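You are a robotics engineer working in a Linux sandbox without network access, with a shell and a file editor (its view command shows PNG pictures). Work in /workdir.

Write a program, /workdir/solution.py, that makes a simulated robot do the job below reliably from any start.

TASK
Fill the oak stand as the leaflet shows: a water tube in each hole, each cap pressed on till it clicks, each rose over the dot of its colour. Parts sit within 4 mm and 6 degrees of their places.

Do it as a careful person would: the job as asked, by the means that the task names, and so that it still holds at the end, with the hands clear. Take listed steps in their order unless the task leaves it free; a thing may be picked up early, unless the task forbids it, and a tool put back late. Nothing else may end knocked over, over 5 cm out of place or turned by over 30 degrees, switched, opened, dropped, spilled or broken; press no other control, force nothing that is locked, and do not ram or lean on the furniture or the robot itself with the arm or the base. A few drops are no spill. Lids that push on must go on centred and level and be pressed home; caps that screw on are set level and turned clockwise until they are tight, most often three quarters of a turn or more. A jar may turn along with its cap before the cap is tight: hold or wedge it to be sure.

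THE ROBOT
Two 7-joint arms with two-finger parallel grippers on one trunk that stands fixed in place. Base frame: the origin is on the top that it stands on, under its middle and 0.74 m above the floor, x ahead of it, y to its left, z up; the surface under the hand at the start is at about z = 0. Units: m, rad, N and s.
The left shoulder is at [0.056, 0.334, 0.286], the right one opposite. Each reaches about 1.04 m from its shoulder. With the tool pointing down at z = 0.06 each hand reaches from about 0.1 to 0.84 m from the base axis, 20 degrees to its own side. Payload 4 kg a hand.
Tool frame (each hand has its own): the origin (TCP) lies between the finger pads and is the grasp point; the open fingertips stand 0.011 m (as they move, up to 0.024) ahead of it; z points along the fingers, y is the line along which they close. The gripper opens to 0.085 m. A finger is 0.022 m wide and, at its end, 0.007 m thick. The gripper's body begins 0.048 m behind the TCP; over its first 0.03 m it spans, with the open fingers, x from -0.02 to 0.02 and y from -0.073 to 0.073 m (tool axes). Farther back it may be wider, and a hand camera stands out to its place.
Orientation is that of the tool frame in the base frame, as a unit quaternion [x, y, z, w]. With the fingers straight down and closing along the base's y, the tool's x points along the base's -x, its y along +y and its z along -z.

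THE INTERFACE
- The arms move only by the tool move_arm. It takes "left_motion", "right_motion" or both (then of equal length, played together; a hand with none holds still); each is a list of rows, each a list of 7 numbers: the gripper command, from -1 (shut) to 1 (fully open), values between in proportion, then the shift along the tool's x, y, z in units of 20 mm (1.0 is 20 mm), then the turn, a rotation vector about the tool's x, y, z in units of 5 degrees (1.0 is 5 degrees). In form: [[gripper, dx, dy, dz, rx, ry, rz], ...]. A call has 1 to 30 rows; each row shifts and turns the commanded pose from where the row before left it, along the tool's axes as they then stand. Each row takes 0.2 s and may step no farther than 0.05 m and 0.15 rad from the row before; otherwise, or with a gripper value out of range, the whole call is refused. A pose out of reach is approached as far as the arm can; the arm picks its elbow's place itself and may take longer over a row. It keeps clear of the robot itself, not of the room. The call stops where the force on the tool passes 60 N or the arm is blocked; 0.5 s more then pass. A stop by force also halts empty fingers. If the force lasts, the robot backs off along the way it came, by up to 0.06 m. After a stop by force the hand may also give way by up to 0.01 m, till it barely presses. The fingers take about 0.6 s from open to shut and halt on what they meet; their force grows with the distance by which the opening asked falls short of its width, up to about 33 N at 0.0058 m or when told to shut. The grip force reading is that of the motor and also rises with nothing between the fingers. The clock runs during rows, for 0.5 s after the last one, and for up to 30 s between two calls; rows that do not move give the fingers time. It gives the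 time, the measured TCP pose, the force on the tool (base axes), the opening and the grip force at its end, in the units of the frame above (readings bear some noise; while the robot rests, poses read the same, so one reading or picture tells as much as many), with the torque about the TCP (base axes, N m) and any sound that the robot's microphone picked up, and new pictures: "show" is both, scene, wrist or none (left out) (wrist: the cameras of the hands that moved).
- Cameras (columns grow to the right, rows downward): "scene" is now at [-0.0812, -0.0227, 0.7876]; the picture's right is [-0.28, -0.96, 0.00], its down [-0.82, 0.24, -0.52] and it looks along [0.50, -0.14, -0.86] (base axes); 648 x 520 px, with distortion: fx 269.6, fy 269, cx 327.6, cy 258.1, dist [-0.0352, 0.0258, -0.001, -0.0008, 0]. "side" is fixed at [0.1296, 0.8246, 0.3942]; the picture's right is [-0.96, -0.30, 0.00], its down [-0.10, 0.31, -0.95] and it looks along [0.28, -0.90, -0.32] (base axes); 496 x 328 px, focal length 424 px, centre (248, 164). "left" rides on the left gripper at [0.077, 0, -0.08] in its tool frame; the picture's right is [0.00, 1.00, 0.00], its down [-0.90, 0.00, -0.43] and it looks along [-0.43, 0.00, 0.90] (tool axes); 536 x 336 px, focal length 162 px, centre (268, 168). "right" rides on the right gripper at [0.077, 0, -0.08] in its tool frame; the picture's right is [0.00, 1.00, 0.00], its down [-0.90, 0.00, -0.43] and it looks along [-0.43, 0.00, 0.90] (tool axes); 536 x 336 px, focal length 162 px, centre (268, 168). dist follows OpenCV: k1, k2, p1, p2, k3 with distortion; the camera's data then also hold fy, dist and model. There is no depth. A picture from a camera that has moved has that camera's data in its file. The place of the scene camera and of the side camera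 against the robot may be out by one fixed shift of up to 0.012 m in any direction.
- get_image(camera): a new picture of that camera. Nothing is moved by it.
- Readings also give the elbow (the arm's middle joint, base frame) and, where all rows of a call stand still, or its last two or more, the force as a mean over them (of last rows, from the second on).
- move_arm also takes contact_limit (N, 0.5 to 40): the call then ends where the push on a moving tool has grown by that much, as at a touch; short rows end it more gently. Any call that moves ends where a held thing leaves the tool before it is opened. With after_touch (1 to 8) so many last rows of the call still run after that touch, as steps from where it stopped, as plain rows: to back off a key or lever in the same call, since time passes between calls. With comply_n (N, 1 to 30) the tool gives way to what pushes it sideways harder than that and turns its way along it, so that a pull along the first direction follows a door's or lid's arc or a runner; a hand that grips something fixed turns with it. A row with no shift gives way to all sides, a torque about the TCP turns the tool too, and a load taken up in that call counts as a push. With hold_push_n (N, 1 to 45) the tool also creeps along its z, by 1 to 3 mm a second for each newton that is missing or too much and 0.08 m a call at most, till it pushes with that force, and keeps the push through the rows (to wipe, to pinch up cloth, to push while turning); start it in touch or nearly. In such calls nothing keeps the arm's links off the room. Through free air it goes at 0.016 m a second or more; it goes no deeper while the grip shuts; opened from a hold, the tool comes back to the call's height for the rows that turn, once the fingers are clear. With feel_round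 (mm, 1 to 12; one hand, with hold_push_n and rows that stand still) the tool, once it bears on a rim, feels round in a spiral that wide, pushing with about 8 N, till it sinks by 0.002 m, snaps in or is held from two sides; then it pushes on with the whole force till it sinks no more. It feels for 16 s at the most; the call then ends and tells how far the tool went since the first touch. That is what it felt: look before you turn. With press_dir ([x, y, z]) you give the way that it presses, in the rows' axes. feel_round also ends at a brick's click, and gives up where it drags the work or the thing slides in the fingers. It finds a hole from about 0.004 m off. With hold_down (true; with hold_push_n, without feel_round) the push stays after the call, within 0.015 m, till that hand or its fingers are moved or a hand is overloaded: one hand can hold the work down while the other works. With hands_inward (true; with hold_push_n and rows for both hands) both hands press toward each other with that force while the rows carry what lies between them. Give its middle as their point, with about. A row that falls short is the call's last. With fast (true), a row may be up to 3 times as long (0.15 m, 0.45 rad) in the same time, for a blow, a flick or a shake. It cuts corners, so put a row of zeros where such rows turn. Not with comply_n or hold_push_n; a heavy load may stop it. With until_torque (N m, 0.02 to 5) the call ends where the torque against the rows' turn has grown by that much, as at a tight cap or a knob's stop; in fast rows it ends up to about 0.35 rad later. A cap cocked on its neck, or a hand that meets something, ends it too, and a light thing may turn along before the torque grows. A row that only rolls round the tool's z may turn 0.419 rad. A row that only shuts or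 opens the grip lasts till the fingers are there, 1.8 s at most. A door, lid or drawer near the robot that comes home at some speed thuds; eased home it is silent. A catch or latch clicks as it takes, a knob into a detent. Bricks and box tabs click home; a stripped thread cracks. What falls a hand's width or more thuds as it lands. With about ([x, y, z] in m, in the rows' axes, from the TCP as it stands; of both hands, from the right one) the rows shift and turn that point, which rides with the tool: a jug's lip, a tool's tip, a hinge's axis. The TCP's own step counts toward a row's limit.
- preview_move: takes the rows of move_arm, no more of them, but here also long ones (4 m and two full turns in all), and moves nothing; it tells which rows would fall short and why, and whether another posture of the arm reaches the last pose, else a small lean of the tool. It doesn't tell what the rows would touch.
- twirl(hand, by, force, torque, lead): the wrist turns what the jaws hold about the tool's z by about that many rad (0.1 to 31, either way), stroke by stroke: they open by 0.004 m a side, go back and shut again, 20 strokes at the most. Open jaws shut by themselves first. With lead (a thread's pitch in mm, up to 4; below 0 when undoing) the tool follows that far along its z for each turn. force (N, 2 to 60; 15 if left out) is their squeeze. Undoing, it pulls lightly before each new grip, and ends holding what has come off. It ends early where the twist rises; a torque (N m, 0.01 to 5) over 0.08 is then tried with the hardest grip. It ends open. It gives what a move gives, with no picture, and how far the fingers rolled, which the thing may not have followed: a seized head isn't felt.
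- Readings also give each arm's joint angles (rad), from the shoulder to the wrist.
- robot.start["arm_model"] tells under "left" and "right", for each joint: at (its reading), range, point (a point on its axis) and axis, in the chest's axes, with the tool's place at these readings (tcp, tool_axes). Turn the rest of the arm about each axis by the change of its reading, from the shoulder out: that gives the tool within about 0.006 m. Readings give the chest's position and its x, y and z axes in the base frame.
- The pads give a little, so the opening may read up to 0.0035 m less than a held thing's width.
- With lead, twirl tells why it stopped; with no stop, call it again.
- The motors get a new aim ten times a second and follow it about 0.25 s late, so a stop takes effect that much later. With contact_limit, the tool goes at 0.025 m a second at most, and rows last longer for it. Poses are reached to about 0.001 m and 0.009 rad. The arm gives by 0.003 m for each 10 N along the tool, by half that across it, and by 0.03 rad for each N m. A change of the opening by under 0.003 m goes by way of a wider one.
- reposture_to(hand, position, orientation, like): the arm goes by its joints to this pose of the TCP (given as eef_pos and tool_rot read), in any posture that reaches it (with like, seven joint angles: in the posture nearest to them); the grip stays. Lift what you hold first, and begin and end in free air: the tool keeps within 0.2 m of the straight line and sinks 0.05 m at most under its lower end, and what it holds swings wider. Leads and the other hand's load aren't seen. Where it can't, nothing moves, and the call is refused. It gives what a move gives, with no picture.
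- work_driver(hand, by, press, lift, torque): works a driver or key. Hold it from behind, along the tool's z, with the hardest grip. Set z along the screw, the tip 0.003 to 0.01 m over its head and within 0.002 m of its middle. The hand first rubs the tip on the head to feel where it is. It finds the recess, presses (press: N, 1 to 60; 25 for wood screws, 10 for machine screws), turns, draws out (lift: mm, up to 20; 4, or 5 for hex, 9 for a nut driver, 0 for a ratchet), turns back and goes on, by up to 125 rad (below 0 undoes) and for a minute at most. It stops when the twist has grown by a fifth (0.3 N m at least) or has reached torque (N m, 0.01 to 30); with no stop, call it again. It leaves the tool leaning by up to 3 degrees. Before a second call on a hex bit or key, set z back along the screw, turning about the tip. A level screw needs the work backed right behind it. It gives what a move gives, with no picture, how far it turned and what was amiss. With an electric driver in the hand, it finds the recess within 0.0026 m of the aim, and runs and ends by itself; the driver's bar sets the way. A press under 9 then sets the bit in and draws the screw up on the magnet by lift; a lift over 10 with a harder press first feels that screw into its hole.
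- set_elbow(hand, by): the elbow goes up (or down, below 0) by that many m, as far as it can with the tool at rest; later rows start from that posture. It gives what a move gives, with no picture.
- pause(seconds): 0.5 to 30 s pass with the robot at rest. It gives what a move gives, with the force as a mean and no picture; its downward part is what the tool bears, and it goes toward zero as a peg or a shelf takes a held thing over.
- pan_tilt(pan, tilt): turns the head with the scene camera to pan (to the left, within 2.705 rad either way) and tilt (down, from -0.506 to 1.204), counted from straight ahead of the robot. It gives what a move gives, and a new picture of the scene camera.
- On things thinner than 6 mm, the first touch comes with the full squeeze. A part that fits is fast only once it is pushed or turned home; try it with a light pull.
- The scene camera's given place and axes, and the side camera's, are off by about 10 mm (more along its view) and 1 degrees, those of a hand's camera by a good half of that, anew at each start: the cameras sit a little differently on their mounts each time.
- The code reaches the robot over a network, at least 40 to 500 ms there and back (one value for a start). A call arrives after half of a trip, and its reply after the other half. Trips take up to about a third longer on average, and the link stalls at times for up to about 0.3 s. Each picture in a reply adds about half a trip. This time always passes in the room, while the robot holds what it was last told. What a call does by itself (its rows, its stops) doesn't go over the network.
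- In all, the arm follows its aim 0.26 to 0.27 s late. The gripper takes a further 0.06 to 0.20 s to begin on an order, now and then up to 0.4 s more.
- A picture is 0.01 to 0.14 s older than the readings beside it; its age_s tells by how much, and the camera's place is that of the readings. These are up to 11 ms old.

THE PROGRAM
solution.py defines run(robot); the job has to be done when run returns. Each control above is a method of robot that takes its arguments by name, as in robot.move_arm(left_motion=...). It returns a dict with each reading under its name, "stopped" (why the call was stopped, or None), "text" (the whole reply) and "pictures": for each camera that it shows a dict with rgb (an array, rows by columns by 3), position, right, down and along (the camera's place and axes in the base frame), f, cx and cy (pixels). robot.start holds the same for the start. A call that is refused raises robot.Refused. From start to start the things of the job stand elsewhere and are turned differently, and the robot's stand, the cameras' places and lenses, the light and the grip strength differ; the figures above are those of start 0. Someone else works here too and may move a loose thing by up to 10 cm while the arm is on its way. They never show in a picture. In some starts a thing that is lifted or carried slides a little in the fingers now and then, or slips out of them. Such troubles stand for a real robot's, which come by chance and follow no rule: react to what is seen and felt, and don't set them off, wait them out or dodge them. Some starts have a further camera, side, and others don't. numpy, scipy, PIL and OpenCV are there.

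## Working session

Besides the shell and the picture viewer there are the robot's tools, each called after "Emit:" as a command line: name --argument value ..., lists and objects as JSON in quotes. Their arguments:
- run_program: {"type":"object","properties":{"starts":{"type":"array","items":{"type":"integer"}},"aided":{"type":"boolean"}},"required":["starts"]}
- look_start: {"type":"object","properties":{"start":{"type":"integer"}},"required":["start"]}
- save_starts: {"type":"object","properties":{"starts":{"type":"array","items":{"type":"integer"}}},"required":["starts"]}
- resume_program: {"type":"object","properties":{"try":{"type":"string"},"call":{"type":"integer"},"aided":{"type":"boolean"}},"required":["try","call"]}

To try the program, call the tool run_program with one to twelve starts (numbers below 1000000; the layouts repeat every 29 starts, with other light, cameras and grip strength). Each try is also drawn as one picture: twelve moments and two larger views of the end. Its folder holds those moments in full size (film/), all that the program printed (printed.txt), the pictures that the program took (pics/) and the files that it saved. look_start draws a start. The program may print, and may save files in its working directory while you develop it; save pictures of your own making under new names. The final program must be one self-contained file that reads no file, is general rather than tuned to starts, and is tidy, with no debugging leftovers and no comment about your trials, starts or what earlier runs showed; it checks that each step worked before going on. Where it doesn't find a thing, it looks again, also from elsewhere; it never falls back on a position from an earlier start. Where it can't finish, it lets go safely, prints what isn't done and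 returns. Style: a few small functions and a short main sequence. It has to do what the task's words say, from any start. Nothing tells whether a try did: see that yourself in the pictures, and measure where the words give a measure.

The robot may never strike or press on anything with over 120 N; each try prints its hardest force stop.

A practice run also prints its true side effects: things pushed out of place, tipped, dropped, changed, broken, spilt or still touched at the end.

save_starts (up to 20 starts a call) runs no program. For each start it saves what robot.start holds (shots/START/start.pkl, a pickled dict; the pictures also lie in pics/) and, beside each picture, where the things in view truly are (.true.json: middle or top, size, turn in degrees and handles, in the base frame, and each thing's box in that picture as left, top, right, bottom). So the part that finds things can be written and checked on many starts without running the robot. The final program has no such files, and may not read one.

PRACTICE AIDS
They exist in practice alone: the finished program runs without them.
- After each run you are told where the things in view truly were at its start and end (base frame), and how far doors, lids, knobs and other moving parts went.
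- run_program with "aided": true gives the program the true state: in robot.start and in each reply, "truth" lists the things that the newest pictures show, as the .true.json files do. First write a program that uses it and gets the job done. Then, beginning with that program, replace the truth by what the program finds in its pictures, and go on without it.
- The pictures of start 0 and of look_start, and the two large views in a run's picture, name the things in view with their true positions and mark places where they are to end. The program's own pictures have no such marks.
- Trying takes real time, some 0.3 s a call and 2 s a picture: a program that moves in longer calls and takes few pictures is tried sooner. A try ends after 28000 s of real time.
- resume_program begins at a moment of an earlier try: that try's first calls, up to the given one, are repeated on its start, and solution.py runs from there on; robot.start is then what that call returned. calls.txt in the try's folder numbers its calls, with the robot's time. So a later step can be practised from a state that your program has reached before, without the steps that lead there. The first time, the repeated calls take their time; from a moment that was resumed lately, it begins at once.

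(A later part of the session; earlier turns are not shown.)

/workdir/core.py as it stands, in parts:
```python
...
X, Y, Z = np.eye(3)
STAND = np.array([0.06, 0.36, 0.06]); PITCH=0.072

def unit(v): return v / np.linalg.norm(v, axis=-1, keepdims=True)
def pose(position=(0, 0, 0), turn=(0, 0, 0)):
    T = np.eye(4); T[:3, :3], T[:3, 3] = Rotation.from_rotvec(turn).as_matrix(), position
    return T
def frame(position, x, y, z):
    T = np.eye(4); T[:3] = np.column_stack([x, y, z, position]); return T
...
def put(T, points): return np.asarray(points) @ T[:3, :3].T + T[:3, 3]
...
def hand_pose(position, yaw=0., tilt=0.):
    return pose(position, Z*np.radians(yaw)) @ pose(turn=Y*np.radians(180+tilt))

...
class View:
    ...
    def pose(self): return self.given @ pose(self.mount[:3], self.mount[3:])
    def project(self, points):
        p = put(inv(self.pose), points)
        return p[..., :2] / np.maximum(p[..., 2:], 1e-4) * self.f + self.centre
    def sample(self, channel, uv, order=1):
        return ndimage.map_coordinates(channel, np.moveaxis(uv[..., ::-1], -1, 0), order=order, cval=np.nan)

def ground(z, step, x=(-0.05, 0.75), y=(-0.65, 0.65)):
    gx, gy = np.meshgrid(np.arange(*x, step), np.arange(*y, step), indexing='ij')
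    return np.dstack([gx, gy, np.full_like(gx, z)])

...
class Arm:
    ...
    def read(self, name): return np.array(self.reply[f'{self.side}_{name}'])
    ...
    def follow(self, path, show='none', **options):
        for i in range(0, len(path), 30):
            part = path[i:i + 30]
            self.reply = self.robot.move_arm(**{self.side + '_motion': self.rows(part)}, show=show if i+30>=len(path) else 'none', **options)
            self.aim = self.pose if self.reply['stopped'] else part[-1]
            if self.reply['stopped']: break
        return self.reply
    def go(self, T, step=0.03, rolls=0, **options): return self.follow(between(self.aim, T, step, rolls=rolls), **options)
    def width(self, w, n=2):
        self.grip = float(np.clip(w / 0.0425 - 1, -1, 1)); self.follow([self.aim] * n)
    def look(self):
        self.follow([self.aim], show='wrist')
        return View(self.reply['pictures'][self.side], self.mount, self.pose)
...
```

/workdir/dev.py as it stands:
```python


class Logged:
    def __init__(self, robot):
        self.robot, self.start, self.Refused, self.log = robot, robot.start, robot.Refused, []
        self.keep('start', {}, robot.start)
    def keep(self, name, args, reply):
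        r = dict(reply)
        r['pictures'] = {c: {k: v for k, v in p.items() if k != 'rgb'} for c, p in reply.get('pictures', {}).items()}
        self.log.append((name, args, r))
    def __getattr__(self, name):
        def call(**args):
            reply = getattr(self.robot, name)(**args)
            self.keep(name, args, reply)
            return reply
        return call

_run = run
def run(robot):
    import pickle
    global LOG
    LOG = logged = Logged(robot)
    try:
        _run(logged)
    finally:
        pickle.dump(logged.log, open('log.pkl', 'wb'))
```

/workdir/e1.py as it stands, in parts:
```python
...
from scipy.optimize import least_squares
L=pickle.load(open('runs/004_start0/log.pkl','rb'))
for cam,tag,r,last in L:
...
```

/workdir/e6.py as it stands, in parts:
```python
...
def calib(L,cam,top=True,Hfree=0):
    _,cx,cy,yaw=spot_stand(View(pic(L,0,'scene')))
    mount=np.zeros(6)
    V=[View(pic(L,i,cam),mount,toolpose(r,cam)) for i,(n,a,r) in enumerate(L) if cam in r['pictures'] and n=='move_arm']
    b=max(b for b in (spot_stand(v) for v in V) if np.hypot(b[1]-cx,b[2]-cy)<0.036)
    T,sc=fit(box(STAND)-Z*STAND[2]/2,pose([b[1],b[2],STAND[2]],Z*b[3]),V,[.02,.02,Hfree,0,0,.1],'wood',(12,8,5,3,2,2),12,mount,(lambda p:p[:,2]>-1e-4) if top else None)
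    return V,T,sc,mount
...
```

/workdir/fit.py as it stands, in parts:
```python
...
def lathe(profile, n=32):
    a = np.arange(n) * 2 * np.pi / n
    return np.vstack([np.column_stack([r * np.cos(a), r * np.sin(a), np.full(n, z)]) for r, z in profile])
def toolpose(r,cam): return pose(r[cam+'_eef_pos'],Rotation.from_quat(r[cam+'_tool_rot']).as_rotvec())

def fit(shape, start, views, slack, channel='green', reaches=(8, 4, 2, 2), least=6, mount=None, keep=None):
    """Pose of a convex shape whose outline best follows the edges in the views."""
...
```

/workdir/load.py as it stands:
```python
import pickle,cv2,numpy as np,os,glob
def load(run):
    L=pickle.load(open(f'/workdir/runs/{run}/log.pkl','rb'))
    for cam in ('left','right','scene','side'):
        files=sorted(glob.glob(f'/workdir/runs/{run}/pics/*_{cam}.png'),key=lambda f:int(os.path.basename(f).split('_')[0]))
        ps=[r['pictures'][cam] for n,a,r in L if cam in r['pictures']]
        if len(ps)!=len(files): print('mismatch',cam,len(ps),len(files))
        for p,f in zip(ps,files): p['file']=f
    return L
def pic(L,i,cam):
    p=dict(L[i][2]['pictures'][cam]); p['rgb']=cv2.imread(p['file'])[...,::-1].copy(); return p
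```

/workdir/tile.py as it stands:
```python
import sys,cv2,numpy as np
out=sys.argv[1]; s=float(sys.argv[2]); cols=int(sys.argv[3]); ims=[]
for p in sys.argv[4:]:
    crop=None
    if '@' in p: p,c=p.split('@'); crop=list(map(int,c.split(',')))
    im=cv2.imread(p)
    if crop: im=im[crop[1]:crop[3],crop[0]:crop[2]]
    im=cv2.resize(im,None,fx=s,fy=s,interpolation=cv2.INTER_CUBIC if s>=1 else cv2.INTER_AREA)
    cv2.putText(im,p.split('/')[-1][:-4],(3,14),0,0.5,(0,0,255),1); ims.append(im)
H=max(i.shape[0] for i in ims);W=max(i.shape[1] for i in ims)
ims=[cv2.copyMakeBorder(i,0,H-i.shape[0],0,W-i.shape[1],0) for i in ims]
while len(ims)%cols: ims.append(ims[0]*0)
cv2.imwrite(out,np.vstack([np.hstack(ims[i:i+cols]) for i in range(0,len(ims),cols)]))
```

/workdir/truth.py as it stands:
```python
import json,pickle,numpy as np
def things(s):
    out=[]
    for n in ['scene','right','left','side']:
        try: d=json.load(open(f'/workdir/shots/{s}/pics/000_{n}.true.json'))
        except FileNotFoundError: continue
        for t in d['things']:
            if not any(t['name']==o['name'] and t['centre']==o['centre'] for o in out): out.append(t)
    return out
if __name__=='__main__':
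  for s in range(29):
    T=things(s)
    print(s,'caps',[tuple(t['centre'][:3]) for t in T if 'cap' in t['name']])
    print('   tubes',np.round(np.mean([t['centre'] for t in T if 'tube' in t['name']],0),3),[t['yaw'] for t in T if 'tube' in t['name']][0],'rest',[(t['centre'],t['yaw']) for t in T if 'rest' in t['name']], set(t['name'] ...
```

```bash
cd /workdir; cat > e7.py <<'E'
from e6 import *
L=load('005_start0'); V,T,sc,m=calib(L,'left')
for v in V[1:3]+V[5:6]:
    g=ground(0.052,0.0002,(T[0,3]-0.02,T[0,3]+0.02),(T[1,3]-0.2,T[1,3]+0.2))
    im=v.sample(v.light,v.project(g),3); out=[]
    for k in range(-2,3):
        c=1000+k*360; w=im[:,c-100:c+100]
        if np.isnan(w).any(): continue
        msk=w<np.median(w)*0.72; yy,xx=np.nonzero(msk); out.append(((xx.mean()+c-100-1000)*.2,(yy.mean()-100)*.2,2*np.sqrt(msk.sum()/np.pi)*.2))
    print(np.array(out).T)
E
python3 e7.py
cat > body.py <<'E'
def run(robot):
    a=Arm(robot,'left'); b=Arm(robot,'right'); out=open('out.txt','w')
    def say(*t): print(*t,file=out,flush=True)
    def rep(tag):
        r=a.reply; extra=[l for l in r['text'].split('\n') if not l.startswith(('left_','right_','chest','head','time','pictures'))]
        say(tag,np.round(a.pose[:3,3]*1000,1),'F',r['left_force'],'op',r['left_opening'],r['left_grip_force'],r['stopped'],extra)
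    def truth(name,near):
        t=robot.get_image(camera='scene')['truth']; t=min((x for x in t if name in x['name']),key=lambda x:np.linalg.norm(np.array(x['centre'][:2])-near[:2])); say('  truth',t['centre'],t['tilt'],t['foot_top_z'])
    b.go(hand_pose([0.33,-0.4,0.3],-30))
    holes=[np.array([0.215,-0.08+k*0.072,0]) for k in (2,1,0,-1,-2)]
    tubes=[(0.225,0.193),(0.282,0.218),(0.228,0.248),(0.285,0.274),(0.23,0.304)]
    for h,t,off in zip(holes,tubes,[(0,0),(0,0),(0.002,0),(0,0.003),(0.004,0)]):
        a.width(0.04)
        a.go(hand_pose([*t,0.17])); a.go(hand_pose([*t,0.088]),0.015); a.width(0,4); rep('gripped')
        a.go(hand_pose([*t,0.17]),0.015); a.look()
        p=h+[*off,0]
        a.go(hand_pose(p+Z*0.17)); a.go(hand_pose(p+Z*0.145)); a.look()
        a.go(hand_pose(p+Z*0.075),0.005,contact_limit=8); rep(f'tube {off}')
        a.width(0.04,3); a.go(hand_pose(p+Z*0.17),0.015); truth('tube',h)
    caps=[(0.354,0.212,0,0),(0.438,0.048,0,0),(0.268,-0.052,0,0),(0.165,0.078,0,0)]
    for h,c,off in zip(holes,caps,[(0,0),(0.001,0),(0.002,0),(0,0.003)]):
        yw=60 if c[0]==0.354 else 180 if c[0]==0.268 else 0
        a.width(0.04)
        if yw==180: a.go(hand_pose([*c[:2],0.17],90))
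        a.go(hand_pose([*c[:2],0.17],yw)); a.go(hand_pose([*c[:2],0.06],yw),0.02); a.look(); a.go(hand_pose([*c[:2],0.026],yw),0.01,contact_limit=10); rep('down'); a.width(0,4); rep('gripped')
        a.go(hand_pose([*c[:2],0.15],yw),0.02); a.look()
        p=h+[*off,0]
        a.go(hand_pose(p+Z*0.15,yw/2)); a.go(hand_pose(p+Z*0.125)); a.look()
        for lim in (3,10,20):
            a.go(hand_pose(p+Z*0.09),0.002,contact_limit=lim); rep(f'cap {off} {lim}')
            if 'click' in a.reply['text']: break
        a.width(0.04,3); a.go(hand_pose(p+Z*0.17),0.015); truth('cap',h); a.look()
E
cat core.py body.py dev.py > solution.py
```

```text
[[-144.4   -72.      0.15   71.33  143.07]
 [  -0.27   -0.59   -0.52   -0.24   -0.12]
 [  20.31   19.76   19.13   18.88   18.62]]
[[-143.71  -71.89   -0.08   71.47  143.28]
 [  -0.33   -0.07   -0.35    0.16    0.18]
 [  20.13   19.62   19.72   18.85   18.19]]
[[-144.28  -72.26   -0.59   70.94  148.29]
 [  -0.26   -0.66   -0.51   -0.66   -4.88]
 [  20.36   19.41   19.34   18.88   23.13]]
```

Emit:
run_program --starts '[0]' --aided true

```text
start 0: the program ran to its end; ended at 242 s after 139 calls; force stops 0; side effects: none; picture: runs/006_start0/film.png
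truly, at the start (base frame, m): water tube middle [0.23, 0.304, 0.045], turned -92.0 degrees; single rose middle [0.435, -0.399, 0.027], turned -69.0 degrees; water tube middle [0.228, 0.248, 0.045], turned -92.0 degrees; single rose middle [0.353, -0.188, 0.026], turned -62.0 degrees; water tube middle [0.225, 0.193, 0.045], turned -92.0 degrees; single rose middle [0.462, -0.468, 0.027], turned -67.0 degrees; water tube middle [0.285, 0.274, 0.045], turned -92.0 degrees; single rose middle [0.382, -0.262, 0.027], turned -70.0 degrees; water tube middle [0.282, 0.218, 0.045], turned -92.0 degrees; single rose middle [0.408, -0.33, 0.029], turned -65.0 degrees; pierced cap middle [0.165, 0.078, 0.007], turned 11.0 degrees; pierced cap middle [0.438, 0.048, 0.007], turned 144.0 degrees; pierced cap middle [0.354, 0.212, 0.007], turned 131.0 degrees; pierced cap middle [0.152, 0.278, 0.007], turned 107.0 degrees; pierced cap middle [0.268, -0.052, 0.007], turned 12.0 degrees; stem rest middle [0.415, -0.328, 0.018], turned -69.0 degrees
truly, at the end (base frame, m): water tube middle [0.23, 0.304, 0.045], turned -92.0 degrees; single rose middle [0.435, -0.399, 0.027], turned -69.0 degrees; water tube middle [0.228, 0.248, 0.045], turned -92.0 degrees; single rose middle [0.353, -0.188, 0.026], turned -62.0 degrees; water tube middle [0.215, 0.064, 0.052], turned -92.0 degrees; single rose middle [0.462, -0.468, 0.027], turned -67.0 degrees; water tube middle [0.285, 0.274, 0.045], turned -92.0 degrees; single rose middle [0.382, -0.262, 0.027], turned -70.0 degrees; water tube middle [0.216, -0.008, 0.052], turned -92.0 degrees; single rose middle [0.408, -0.33, 0.029], turned -65.0 degrees; pierced cap middle [0.165, 0.078, 0.007], turned 11.0 degrees; pierced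 cap middle [0.438, 0.048, 0.007], turned 144.0 degrees; pierced cap middle [0.354, 0.212, 0.007], turned 131.0 degrees; pierced cap middle [0.152, 0.278, 0.007], turned 107.0 degrees; pierced cap middle [0.268, -0.052, 0.007], turned 12.0 degrees; stem rest middle [0.415, -0.328, 0.018], turned -69.0 degrees
```

```bash
cd /workdir; cut -c1-330 runs/006_start0/out.txt; P=runs/006_start0/pics; ls $P/*_left.png | wc -l
```

```text
gripped [224.8 192.3  88. ] F [0.3, -0.2, 0.7] op 0.0167 32.6 None ["left joints allow a turn about the tool's z of: [2.618, -5.585]"]
tube (0, 0) [214.7  64.   94.9] F [0.8, 0.0, 0.9] op 0.0167 33.0 stopped in row 12 (left hand): the force on the tool changed by as much as was asked; the commanded pose now lies on the row's line, as far along as the tool got ["left joints allow a turn about the tool's z of: [2.269, -6.109]", "stopped in row 12 (left hand): the
  truth [0.215, 0.064, 0.052] 0 [0.012, 0.092]
gripped [282.2 217.5  87.3] F [0.2, -0.3, 0.8] op 0.0167 32.8 None ["left joints allow a turn about the tool's z of: [2.094, -6.283]"]
tube (0, 0) [215.6  -8.6  94.2] F [-1.1, 0.1, 1.3] op 0.0167 32.7 stopped in row 12 (left hand): the force on the tool changed by as much as was asked; the commanded pose now lies on the row's line, as far along as the tool got ["left joints allow a turn about the tool's z of: [2.269, -5.934]", "stopped in row 12 (left hand): th
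  truth [0.216, -0.008, 0.052] 0 [0.012, 0.092]
gripped [228.6 247.4 114.8] F [-0.2, -0.9, 0.3] op 0.0 26.4 None ["left joints allow a turn about the tool's z of: [2.094, -5.411]"]
tube (0.002, 0) [218.1 -80.6 102.6] F [0.1, -0.3, -0.2] op 0.0 27.0 None ["left joints allow a turn about the tool's z of: [2.094, -5.76]"]
  truth [0.216, -0.008, 0.052] 0 [0.012, 0.092]
gripped [285.2 273.2 114. ] F [-0.2, 0.6, 0.0] op 0.0 26.6 None ["left joints allow a turn about the tool's z of: [2.094, -6.283]"]
tube (0, 0.003) [ 215.1 -149.6  103. ] F [0.2, -0.5, -0.2] op 0.0 26.3 None ["left joints allow a turn about the tool's z of: [2.094, -5.585]"]
  truth [0.216, -0.008, 0.052] 0 [0.012, 0.092]
gripped [230.  303.2 133.9] F [0.6, -0.4, 0.2] op 0.0 26.6 None ["left joints allow a turn about the tool's z of: [1.745, -5.934]"]
tube (0.004, 0) [ 220.3 -223.5  121.4] F [0.8, -1.0, 0.2] op 0.0 26.6 None ["left joints allow a turn about the tool's z of: [1.047, -1.222]"]
  truth [0.216, -0.008, 0.052] 0 [0.012, 0.092]
down [353.6 211.3  71.3] F [-0.1, 0.5, 0.2] op 0.0401 0.1 None ["left joints allow a turn about the tool's z of: [1.047, -6.283]"]
gripped [353.7 211.2  71.5] F [-0.7, -0.2, 0.3] op 0.0 26.4 None ["left joints allow a turn about the tool's z of: [1.047, -6.283]"]
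cap (0, 0) 3 [215.8  63.8 137.9] F [0.2, 0.7, 0.1] op 0.0 26.2 None ["left joints allow a turn about the tool's z of: [0.698, -1.396]"]
cap (0, 0) 10 [215.7  63.7 138.1] F [-0.1, -0.3, -0.2] op 0.0 26.1 None ["left joints allow a turn about the tool's z of: [0.698, -1.396]"]
cap (0, 0) 20 [215.7  63.7 138. ] F [-0.3, 0.3, -0.3] op 0.0 26.6 None ["left joints allow a turn about the tool's z of: [0.698, -1.396]"]
  truth [0.165, 0.078, 0.007] 0 [0.0, 0.013]
down [438.1  48.1  72.7] F [0.1, 0.1, -0.9] op 0.0401 0.1 None ["left joints allow a turn about the tool's z of: [0.349, -6.283]"]
gripped [438.2  48.2  72.6] F [-0.1, 0.7, 0.6] op 0.0001 25.9 None ["left joints allow a turn about the tool's z of: [0.349, -6.283]"]
cap (0.001, 0) 3 [217.1  -8.2 138.9] F [0.4, 0.1, 0.2] op 0.0001 26.5 None ["left joints allow a turn about the tool's z of: [0.873, -2.269]"]
cap (0.001, 0) 10 [217.   -8.2 139. ] F [-0.6, 0.0, -0.1] op 0.0001 25.9 None ["left joints allow a turn about the tool's z of: [0.873, -2.269]"]
cap (0.001, 0) 20 [217.   -8.2 139. ] F [0.5, 0.5, 0.9] op 0.0001 26.5 None ["left joints allow a turn about the tool's z of: [0.873, -2.269]"]
  truth [0.268, -0.052, 0.007] 0 [0.0, 0.013]
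down [268.4 -52.4  75.1] F [0.8, -0.2, -1.1] op 0.04 0.1 None ["left joints allow a turn about the tool's z of: [4.014, -0.524]"]
gripped [268.2 -52.4  74.9] F [0.3, 0.0, -0.2] op 0.0002 26.7 None ["left joints allow a turn about the tool's z of: [4.014, -0.524]"]
cap (0.002, 0) 3 [218.1 -80.3 139.7] F [1.0, 0.0, -0.1] op 0.0002 27.0 None ["left joints allow a turn about the tool's z of: [0.873, -2.269]"]
cap (0.002, 0) 10 [218.  -80.4 140.1] F [0.4, 0.1, 0.6] op 0.0002 26.7 None ["left joints allow a turn about the tool's z of: [0.873, -2.269]"]
cap (0.002, 0) 20 [218.  -80.4 140.1] F [-0.1, 0.2, -0.5] op 0.0002 26.5 None ["left joints allow a turn about the tool's z of: [0.873, -2.269]"]
  truth [0.268, -0.052, 0.007] 0 [0.0, 0.013]
down [165.2  78.   76.6] F [-0.1, -0.7, -0.2] op 0.0399 0.0 None ["left joints allow a turn about the tool's z of: [0.873, -2.967]"]
gripped [165.1  78.1  76.7] F [-0.1, 0.1, -0.6] op 0.0 26.5 None ["left joints allow a turn about the tool's z of: [0.873, -2.967]"]
cap (0, 0.003) 3 [ 216.  -149.4  140.5] F [-0.8, -0.3, -0.5] op 0.0 26.4 None ["left joints allow a turn about the tool's z of: [1.047, -1.92]"]
cap (0, 0.003) 10 [ 216.  -149.6  140.9] F [0.6, 0.3, -0.6] op 0.0 26.4 None ["left joints allow a turn about the tool's z of: [1.047, -1.92]"]
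cap (0, 0.003) 20 [ 216.  -149.6  140.8] F [-0.8, -0.1, -0.7] op 0.0 26.8 None ["left joints allow a turn about the tool's z of: [1.047, -1.92]"]
  truth [0.268, -0.052, 0.007] 0 [0.0, 0.013]
27
```

View /workdir/runs/006_start0/film.png

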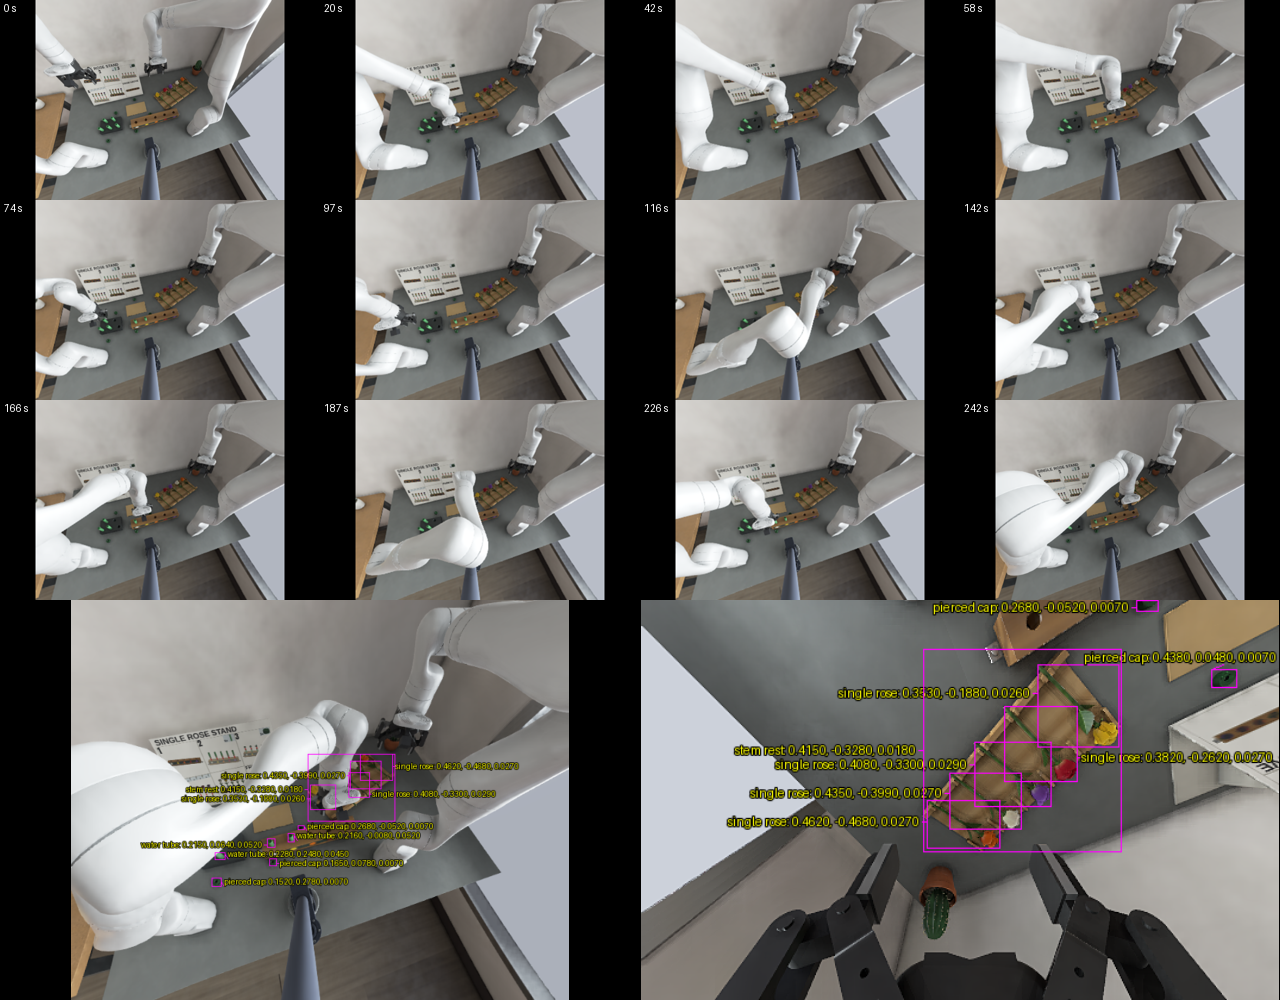

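```bash
cd /workdir; python3 - <<'E'
import pickle,numpy as np
L=pickle.load(open('runs/006_start0/log.pkl','rb'))
for i,(n,a,r) in enumerate(L[18:60],18):
    if n=='move_arm':
        rows=np.array(a['left_motion']); ex=[l for l in r['text'].split('\n') if not l.startswith(('left_','right_','chest','head','time','pictures','left joints'))]
        if 21<=i<=30 or ex: print(i,len(rows),np.round(rows[:,1:4].sum(0)*20,1),r['left_eef_pos'],r['left_joint angles'][3],ex)
print([k for k in L[21][2]])
E
```

```text
21 8 [  67. -226.    0.] [0.2148, -0.0089, 0.17] 1.93 []
22 1 [ 0.  0. 25.] [0.2155, -0.0074, 0.1451] 1.972 []
23 1 [0. 0. 0.] [0.2156, -0.0073, 0.1452] 1.972 []
24 14 [ 0.  0. 70.] [0.2156, -0.0086, 0.0942] 2.032 ["stopped in row 12 (left hand): the force on the tool changed by as much as was asked; the commanded pose now lies on the row's line, as far along as the tool got"]
25 3 [0. 0. 0.] [0.2157, -0.0086, 0.0942] 2.032 []
26 6 [  0.6   0.7 -75.8] [0.2155, -0.007, 0.1691] 1.941 []
28 2 [0. 0. 0.] [0.2152, -0.0073, 0.1689] 1.939 []
29 9 [-13. 256.   0.] [0.2275, 0.2478, 0.168] 2.429 []
30 6 [ 0.  0. 82.] [0.2286, 0.2473, 0.1149] 2.532 ['left hand out of reach, approached as far as the arm can: row 5 (row 5: joint 4 at its end (1 is at the shoulder); short by 0.015 m and 0.0 rad)']
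56 6 [ 0.  0. 82.] [0.23, 0.3032, 0.1339] 2.529 ['left hand out of reach, approached as far as the arm can: row 5 (row 5: joint 4 at its end (1 is at the shoulder); short by 0.006 m and 0.0 rad)']
['stopped', 'text', 'time', 'left_eef_pos', 'left_tool_rot', 'left_force', 'left_torque', 'left_opening', 'left_grip_force', 'left_joint angles', 'left_elbow', 'right_eef_pos', 'right_tool_rot', 'right_force', 'right_torque', 'right_opening', 'right_grip_force', 'right_joint angles', 'right_elbow', "left joints allow a turn about the tool's z of", 'chest position', 'chest axes', 'head pan, tilt', 'truth', 'pictures']
```

```bash
cd /workdir; python3 - <<'E'
s=open('core.py').read()
s=s.replace("""            self.aim = self.pose if self.reply['stopped'] else part[-1]
            if self.reply['stopped']: break
""","""            short = self.reply['stopped'] or 'out of reach' in self.reply['text']
            self.aim = self.pose if short else part[-1]
            if short: break
""").replace("0.06, 0.36, 0.06","0.06, 0.36, 0.052")
open('core.py','w').write(s)
E
cat > body.py <<'E'
def run(robot):
    a=Arm(robot,'left'); b=Arm(robot,'right'); out=open('out.txt','w')
    def say(*t): print(*t,file=out,flush=True)
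    def rep(tag):
        r=a.reply; extra=[l[:90] for l in r['text'].split('\n') if not l.startswith(('left_','right_','chest','head','time','pictures','left joints','stopped in'))]
        say(tag,np.round(a.pose[:3,3]*1000,1),'F',r['left_force'],'op',r['left_opening'],r['left_grip_force'],bool(r['stopped']),extra,len(robot.log))
    def truth(name,near):
        t=robot.get_image(camera='scene')['truth']; t=min((x for x in t if name in x['name']),key=lambda x:np.linalg.norm(np.array(x['centre'][:2])-near[:2])); say('  truth',t['centre'],t['tilt'],t['foot_top_z'])
    def fine(T):
        a.go(T)
        for i in range(3):
            a.follow([a.aim])
            if np.linalg.norm((a.pose-T)[:2,3])<0.0005: break
            a.aim=a.pose; a.go(T)
    b.go(hand_pose([0.33,-0.4,0.3],-30))
    holes=[np.array([0.215,-0.08+k*0.072,0]) for k in (2,1,0,-1,-2)]
    tubes=[(0.225,0.193),(0.282,0.218),(0.228,0.248),(0.285,0.274),(0.23,0.304)]
    for h,t,off,tl in zip(holes,tubes,[(0,0),(0,0),(0.002,0),(0,0.003),(0.004,0)],(0,0,20,20,20)):
        a.width(0.04)
        H=lambda p: hand_pose(p,0,tl)@pose(-Z*0.012)
        a.go(H([*t,0.17])); a.go(H([*t,0.076]),0.015); a.width(0,4); rep('gripped')
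        a.go(H([*t,0.16]),0.015); a.look()
        p=h+[*off,0]
        a.go(H(p+Z*0.16)); fine(H(p+Z*0.13)); a.look()
        a.go(H(p+Z*0.07),0.005,contact_limit=8); rep(f'tube {off}')
        a.width(0.04,3); a.go(H(p+Z*0.17),0.015); truth('tube',h)
    caps=[(0.354,0.212,0,0),(0.438,0.048,0,0),(0.268,-0.052,0,0),(0.165,0.078,0,0)]
    for h,c,off in zip(holes,caps,[(0,0),(0.001,0),(0.002,0),(0,0.003)]):
        yw=60 if c[0]==0.354 else 180 if c[0]==0.268 else 0
        a.width(0.04)
        if yw==180: a.go(hand_pose([*c[:2],0.17],90))
        a.go(hand_pose([*c[:2],0.17],yw)); a.go(hand_pose([*c[:2],0.06],yw),0.02); a.look(); a.go(hand_pose([*c[:2],0.026],yw),0.01,contact_limit=10); rep('down'); a.width(0,4); rep('gripped')
        a.go(hand_pose([*c[:2],0.15],yw),0.02); a.look()
        p=h+[*off,0]
        a.go(hand_pose(p+Z*0.15,yw/2)); fine(hand_pose(p+Z*0.125)); a.look()
        for lim in (3,10,20):
            a.go(hand_pose(p+Z*0.1),0.002,contact_limit=lim); rep(f'cap {off} {lim}')
            if 'click' in a.reply['text']: break
        a.width(0.04,3); a.go(hand_pose(p+Z*0.17),0.015); truth('cap',h); a.look()
E
cat core.py body.py dev.py > solution.py
```

```text
(no output)
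```

Emit:
run_program --starts '[0]' --aided true

```text
start 0: the program ran to its end; ended at 270 s after 178 calls; force stops 0; side effects: none; picture: runs/007_start0/film.png
truly, at the start (base frame, m): water tube middle [0.23, 0.304, 0.045], turned -92.0 degrees; single rose middle [0.435, -0.399, 0.027], turned -69.0 degrees; water tube middle [0.228, 0.248, 0.045], turned -92.0 degrees; single rose middle [0.353, -0.188, 0.026], turned -62.0 degrees; water tube middle [0.225, 0.193, 0.045], turned -92.0 degrees; single rose middle [0.462, -0.468, 0.027], turned -67.0 degrees; water tube middle [0.285, 0.274, 0.045], turned -92.0 degrees; single rose middle [0.382, -0.262, 0.027], turned -70.0 degrees; water tube middle [0.282, 0.218, 0.045], turned -92.0 degrees; single rose middle [0.408, -0.33, 0.029], turned -65.0 degrees; pierced cap middle [0.165, 0.078, 0.007], turned 11.0 degrees; pierced cap middle [0.438, 0.048, 0.007], turned 144.0 degrees; pierced cap middle [0.354, 0.212, 0.007], turned 131.0 degrees; pierced cap middle [0.152, 0.278, 0.007], turned 107.0 degrees; pierced cap middle [0.268, -0.052, 0.007], turned 12.0 degrees; stem rest middle [0.415, -0.328, 0.018], turned -69.0 degrees
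truly, at the end (base frame, m): water tube middle [0.124, -0.149, 0.008], turned 98.0 degrees; single rose middle [0.435, -0.399, 0.027], turned -69.0 degrees; water tube middle [0.087, -0.071, 0.008], turned -86.0 degrees; single rose middle [0.353, -0.188, 0.026], turned -62.0 degrees; water tube middle [0.214, 0.064, 0.052], turned -90.0 degrees; single rose middle [0.462, -0.468, 0.027], turned -67.0 degrees; water tube middle [0.215, -0.151, 0.052], turned -86.0 degrees; single rose middle [0.382, -0.262, 0.027], turned -70.0 degrees; water tube middle [0.214, -0.008, 0.052], turned -87.0 degrees; single rose middle [0.408, -0.33, 0.029], turned -65.0 degrees; pierced cap middle [0.214, -0.151, 0.091], turned 19.0 degrees; pierced cap middle [0.213, -0.008, 0.091], turned 158.0 degrees; pierced cap middle [0.214, 0.064, 0.09], turned 69.0 degrees; pierced cap middle [0.152, 0.278, 0.007], turned 107.0 degrees; pierced cap middle [0.202, -0.081, 0.063], turned -93.0 degrees; cork mat middle [0.35, 0.05, 0.002], turned -90.0 degrees
```

```bash
cd /workdir; cat runs/007_start0/out.txt
```

```text
gripped [224.3 192.9  88.2] F [0.1, -0.1, 0.6] op 0.0168 33.1 False [] 6
tube (0, 0) [214.4  63.3  95.1] F [0.1, 0.8, 1.4] op 0.0168 33.2 True [] 18
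  truth [0.215, 0.063, 0.052] 0 [0.012, 0.092]
gripped [281.6 218.5  88.3] F [0.4, 0.4, 0.4] op 0.0171 33.0 False [] 25
tube (0, 0) [214.8  -8.6  95.3] F [0.3, 0.5, 0.6] op 0.0171 32.8 True [] 34
  truth [0.215, -0.009, 0.052] 0 [0.012, 0.092]
gripped [232.  247.5  86. ] F [0.3, 0.1, 0.9] op 0.0169 32.9 False [] 41
tube (0.002, 0) [220.9 -80.1 132.6] F [-0.6, -0.1, 1.1] op 0.0169 33.3 True [] 50
  truth [0.216, -0.009, 0.052] 0 [0.012, 0.092]
gripped [289.4 274.5  86.9] F [-0.4, 0.4, 1.0] op 0.0165 32.6 False [] 57
tube (0, 0.003) [ 219.7 -150.3   93.8] F [0.0, -0.5, 2.2] op 0.0165 33.4 True [] 69
  truth [0.215, -0.151, 0.052] 0 [0.012, 0.092]
gripped [235.9 304.5  89.6] F [-0.1, 0.6, -0.6] op 0.0168 33.2 False [] 76
tube (0.004, 0) [ 221.9 -225.4  142.2] F [-0.5, -1.0, 0.6] op 0.0173 32.8 True [] 88
  truth [0.215, -0.151, 0.052] 0 [0.012, 0.092]
down [352.4 212.   27.2] F [-1.1, -0.4, -0.5] op 0.0401 0.1 False [] 96
gripped [352.3 212.6  26.7] F [-0.2, 0.7, 0.1] op 0.0224 32.6 False [] 97
cap (0, 0) 3 [214.8  63.8 108. ] F [0.0, -0.1, 0.0] op 0.0224 32.6 True ['heard: snap'] 104
cap (0, 0) 10 [214.9  63.5 107.8] F [0.4, 0.0, 2.2] op 0.0224 32.6 True [] 105
cap (0, 0) 20 [214.6  62.7 108. ] F [-0.4, -0.6, 1.3] op 0.0224 32.8 True [] 106
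  truth [0.214, 0.064, 0.09] 0 [0.083, 0.096]
down [438.1  48.9  24.3] F [0.0, -0.2, 0.1] op 0.0404 0.1 False [] 115
gripped [438.3  49.   24.6] F [0.7, 0.0, 0.1] op 0.0234 32.6 False [] 116
cap (0.001, 0) 3 [216.2  -9.2 115.4] F [-0.9, 0.4, 1.9] op 0.0234 33.2 True [] 128
cap (0.001, 0) 10 [216.7  -9.2 105.7] F [0.5, 0.4, 3.0] op 0.0223 32.6 True [] 129
cap (0.001, 0) 20 [216.8  -8.6 105. ] F [1.5, 0.2, 11.2] op 0.0223 33.0 False [] 130
  truth [0.213, -0.008, 0.091] 0 [0.084, 0.097]
down [267.1 -50.6  26.6] F [-0.2, 0.1, 0.4] op 0.0403 0.1 False [] 140
gripped [267.2 -50.4  26.4] F [0.2, -0.1, 0.4] op 0.023 33.4 False [] 141
cap (0.002, 0) 3 [216.7 -80.1 100.9] F [-0.5, -0.2, 0.5] op 0.023 32.7 False [] 150
cap (0.002, 0) 10 [216.7 -80.1 100.8] F [0.2, 0.3, 0.6] op 0.023 32.4 False [] 151
cap (0.002, 0) 20 [216.7 -80.1 100.8] F [-0.1, 0.3, -0.6] op 0.023 32.5 False [] 152
  truth [0.202, -0.081, 0.063] 90 [0.047, 0.079]
down [165.4  77.5  26.5] F [0.4, 0.0, -0.7] op 0.0398 0.0 False [] 161
gripped [165.3  77.5  26.5] F [0.3, 0.5, -0.9] op 0.0232 32.9 False [] 162
cap (0, 0.003) 3 [ 215.  -149.6  117.9] F [-0.1, 0.1, 0.9] op 0.0232 32.0 True [] 173
cap (0, 0.003) 10 [ 215.2 -150.2  117.4] F [0.8, -0.2, 1.9] op 0.0232 32.9 True [] 174
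cap (0, 0.003) 20 [ 215.3 -151.7  113.6] F [1.1, -0.2, 0.3] op 0.0218 32.3 True [] 175
  truth [0.214, -0.151, 0.091] 0 [0.084, 0.097]
```

```bash
cd /workdir; python3 - <<'E'
from load import *
L=load('007_start0')
for i,(n,a,r) in enumerate(L):
    if 'left' in r['pictures'] and i>0:
        p=np.array(r['left_eef_pos']); t=min(r['truth'],key=lambda t:np.linalg.norm(np.array(t['centre'])-p))
        print(i,r['pictures']['left']['file'][-12:],p,t['name'],t['centre'],t['tilt'],t['foot_top_z'])
E
P=runs/007_start0/pics; F=($(ls $P/*_left.png)); C=@168,60,368,260; python3 tile.py v/a.png 2 4 ${F[1]}$C ${F[2]}$C ${F[5]}$C ${F[6]}$C ${F[11]}$C ${F[12]}$C ${F[13]}$C ${F[14]}$C ${F[17]}$C ${F[18]}$C ${F[25]}$C ${F[26]}$C
```

```text
7 009_left.png [0.225  0.1925 0.1721] water tube [0.226, 0.192, 0.129] 0 [0.089, 0.169]
16 019_left.png [0.2155 0.0641 0.1424] water tube [0.216, 0.064, 0.099] 0 [0.059, 0.139]
26 031_left.png [0.2827 0.2189 0.1717] water tube [0.283, 0.219, 0.128] 1 [0.088, 0.168]
32 038_left.png [ 0.2152 -0.0083  0.1416] water tube [0.216, -0.009, 0.098] 1 [0.058, 0.138]
42 050_left.png [0.2322 0.2481 0.1697] water tube [0.228, 0.248, 0.129] 1 [0.089, 0.169]
48 057_left.png [ 0.2214 -0.0798  0.1416] water tube [0.221, -0.08, 0.101] 8 [0.06, 0.142]
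58 069_left.png [0.2898 0.2737 0.1709] water tube [0.285, 0.274, 0.129] 0 [0.089, 0.169]
67 080_left.png [ 0.2194 -0.1497  0.1417] water tube [0.215, -0.15, 0.1] 0 [0.06, 0.14]
77 092_left.png [0.2347 0.3036 0.1733] water tube [0.229, 0.304, 0.129] 0 [0.088, 0.169]
86 102_left.png [ 0.223  -0.2247  0.1436] water tube [0.224, -0.224, 0.092] 15 [0.051, 0.133]
94 112_left.png [0.3527 0.2129 0.0608] pierced cap [0.354, 0.212, 0.007] 0 [0.0, 0.013]
98 116_left.png [0.3538 0.2124 0.1511] pierced cap [0.354, 0.213, 0.133] 1 [0.126, 0.14]
102 121_left.png [0.2149 0.064  0.1252] pierced cap [0.215, 0.064, 0.107] 1 [0.1, 0.114]
109 129_left.png [0.2148 0.0661 0.1698] pierced cap [0.214, 0.064, 0.09] 0 [0.083, 0.096]
113 133_left.png [0.4383 0.0483 0.0584] pierced cap [0.438, 0.048, 0.007] 0 [0.0, 0.013]
117 138_left.png [0.4386 0.0484 0.1489] pierced cap [0.439, 0.048, 0.132] 1 [0.125, 0.138]
126 148_left.png [ 0.2162 -0.0086  0.1254] pierced cap [0.217, -0.008, 0.108] 1 [0.102, 0.115]
133 156_left.png [ 0.2167 -0.0065  0.1699] pierced cap [0.213, -0.008, 0.091] 0 [0.084, 0.097]
138 162_left.png [ 0.2662 -0.0516  0.0601] pierced cap [0.268, -0.052, 0.007] 0 [0.0, 0.013]
142 166_left.png [ 0.2681 -0.0507  0.1504] pierced cap [0.269, -0.051, 0.132] 3 [0.125, 0.139]
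148 173_left.png [ 0.2174 -0.0798  0.1251] pierced cap [0.216, -0.08, 0.107] 3 [0.1, 0.114]
155 181_left.png [ 0.2177 -0.0802  0.1706] pierced cap [0.213, -0.008, 0.091] 0 [0.084, 0.097]
159 185_left.png [0.165  0.0781 0.0614] water tube [0.214, 0.064, 0.052] 0 [0.012, 0.092]
163 190_left.png [0.1646 0.0781 0.1502] pierced cap [0.164, 0.078, 0.131] 0 [0.124, 0.137]
171 198_left.png [ 0.2147 -0.1486  0.1259] pierced cap [0.214, -0.149, 0.107] 0 [0.1, 0.113]
178 206_left.png [ 0.215  -0.1494  0.1714] pierced cap [0.214, -0.151, 0.091] 0 [0.084, 0.097]
```

View /workdir/v/a.png

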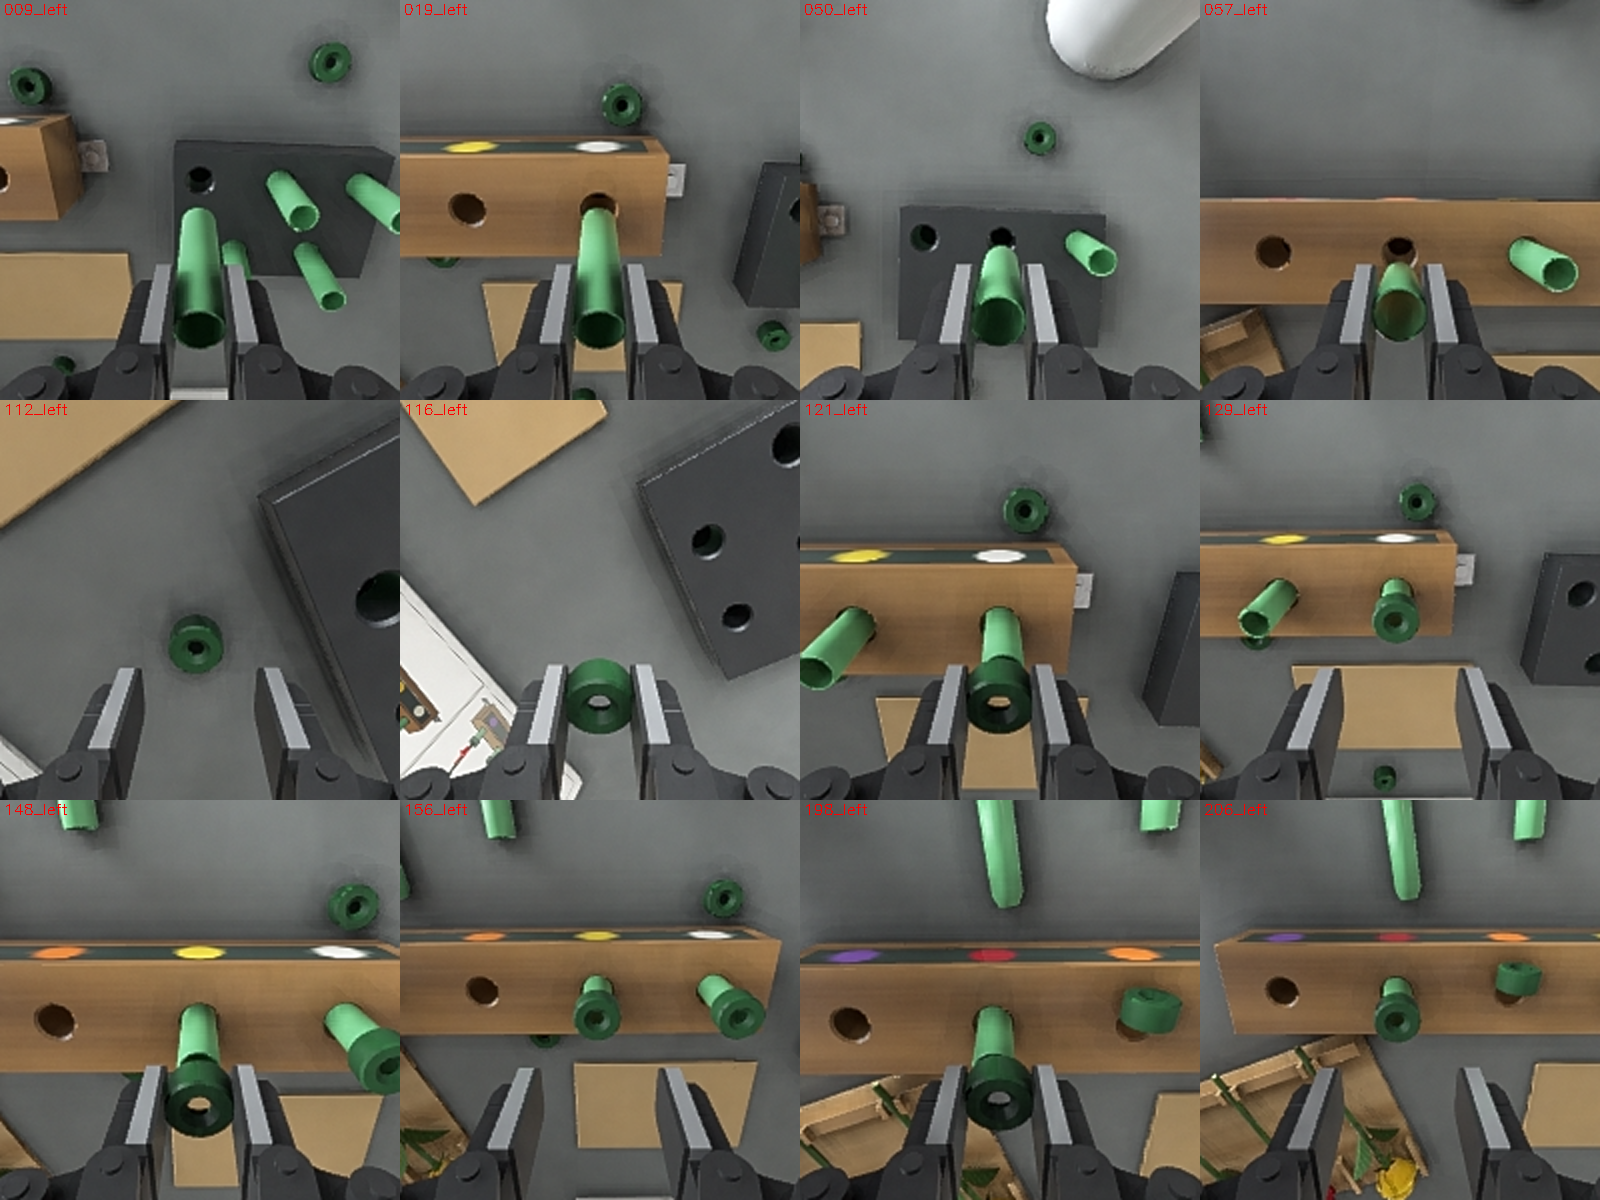

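```bash
cd /workdir; cat > e8.py <<'E'
from e6 import *
L=load('005_start0'); V,T,sc,m=calib(L,'right')
L4=pickle.load(open('runs/004_start0/log.pkl','rb'))
V2=[View(r['pictures']['right'],m,toolpose(last,'right')) for cam,tag,r,last in L4 if cam=='right']
for t in sorted([t for t in things(0) if 'rose' in t['name']],key=lambda t:-t['centre'][1]):
    u=np.array([np.cos(np.radians(21)),np.sin(np.radians(21)),-0.06]); u=unit(u); y=unit(np.cross(Z,u))
    c=np.array(t['centre'])
    P=frame(c-u*0.095,np.cross(y,u),y,u)
    P,q=fit(lathe([(0.0015,0),(0.0025,0.001),(0.0025,0.09)],16),P,V2+V[:2],[.01,.01,.01,.1,.1,0],reaches=(8,4,2,2),keep=lambda p:p[:,2]<0.085)
    print(P[:3,3]*1000,P[:3,2],np.degrees(np.arcsin(P[2,2])),round(q,2),np.median(fit.last[1]), (c-P[:3,3])@P[:3,:3]*1000)
    v=V2[1] if t['centre'][1]<-0.3 else V2[2]
    s,w=np.meshgrid(np.arange(-0.02,0.21,0.0002),np.arange(-0.03,0.03,0.0002))
    uv=V2[0].project(put(P,np.dstack([0*s,w,s]))).astype('f4')
    im=cv2.remap(V2[0].rgb,uv[...,0],uv[...,1],cv2.INTER_CUBIC)
    for k in range(0,21,1): cv2.line(im,(100+k*50,0),(100+k*50,20 if k%5==0 else 8),(255,0,0))
    globals().setdefault('ims',[]).append(im)
cv2.imwrite('v/a.png',cv2.resize(np.vstack(ims).clip(0,255).astype('u1')[...,::-1],None,fx=.7,fy=.7))
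E
python3 e8.py
```

```text
[ 266.62 -228.     32.73] [ 0.9   0.43 -0.07] -4.207319975137514 0.96 -0.10735621618013585 [-0.28 -1.26 95.42]
[ 293.04 -296.64   33.14] [ 0.93  0.35 -0.08] -4.483479421318163 0.99 -0.27593692598866637 [-1.34  1.39 95.65]
[ 320.05 -366.01   32.17] [ 0.91  0.4  -0.05] -3.07237018100849 0.95 -0.25520349761830885 [-1.94 -2.67 95.03]
[ 346.84 -435.27   31.48] [ 0.93  0.37 -0.06] -3.490753843346275 0.95 -0.254913142759579 [-1.33  1.41 95.41]
[ 374.14 -504.38   31.38] [ 0.92  0.38 -0.06] -3.579101904629223 0.94 -0.11850892169747698 [-1.56  0.29 95.19]
```

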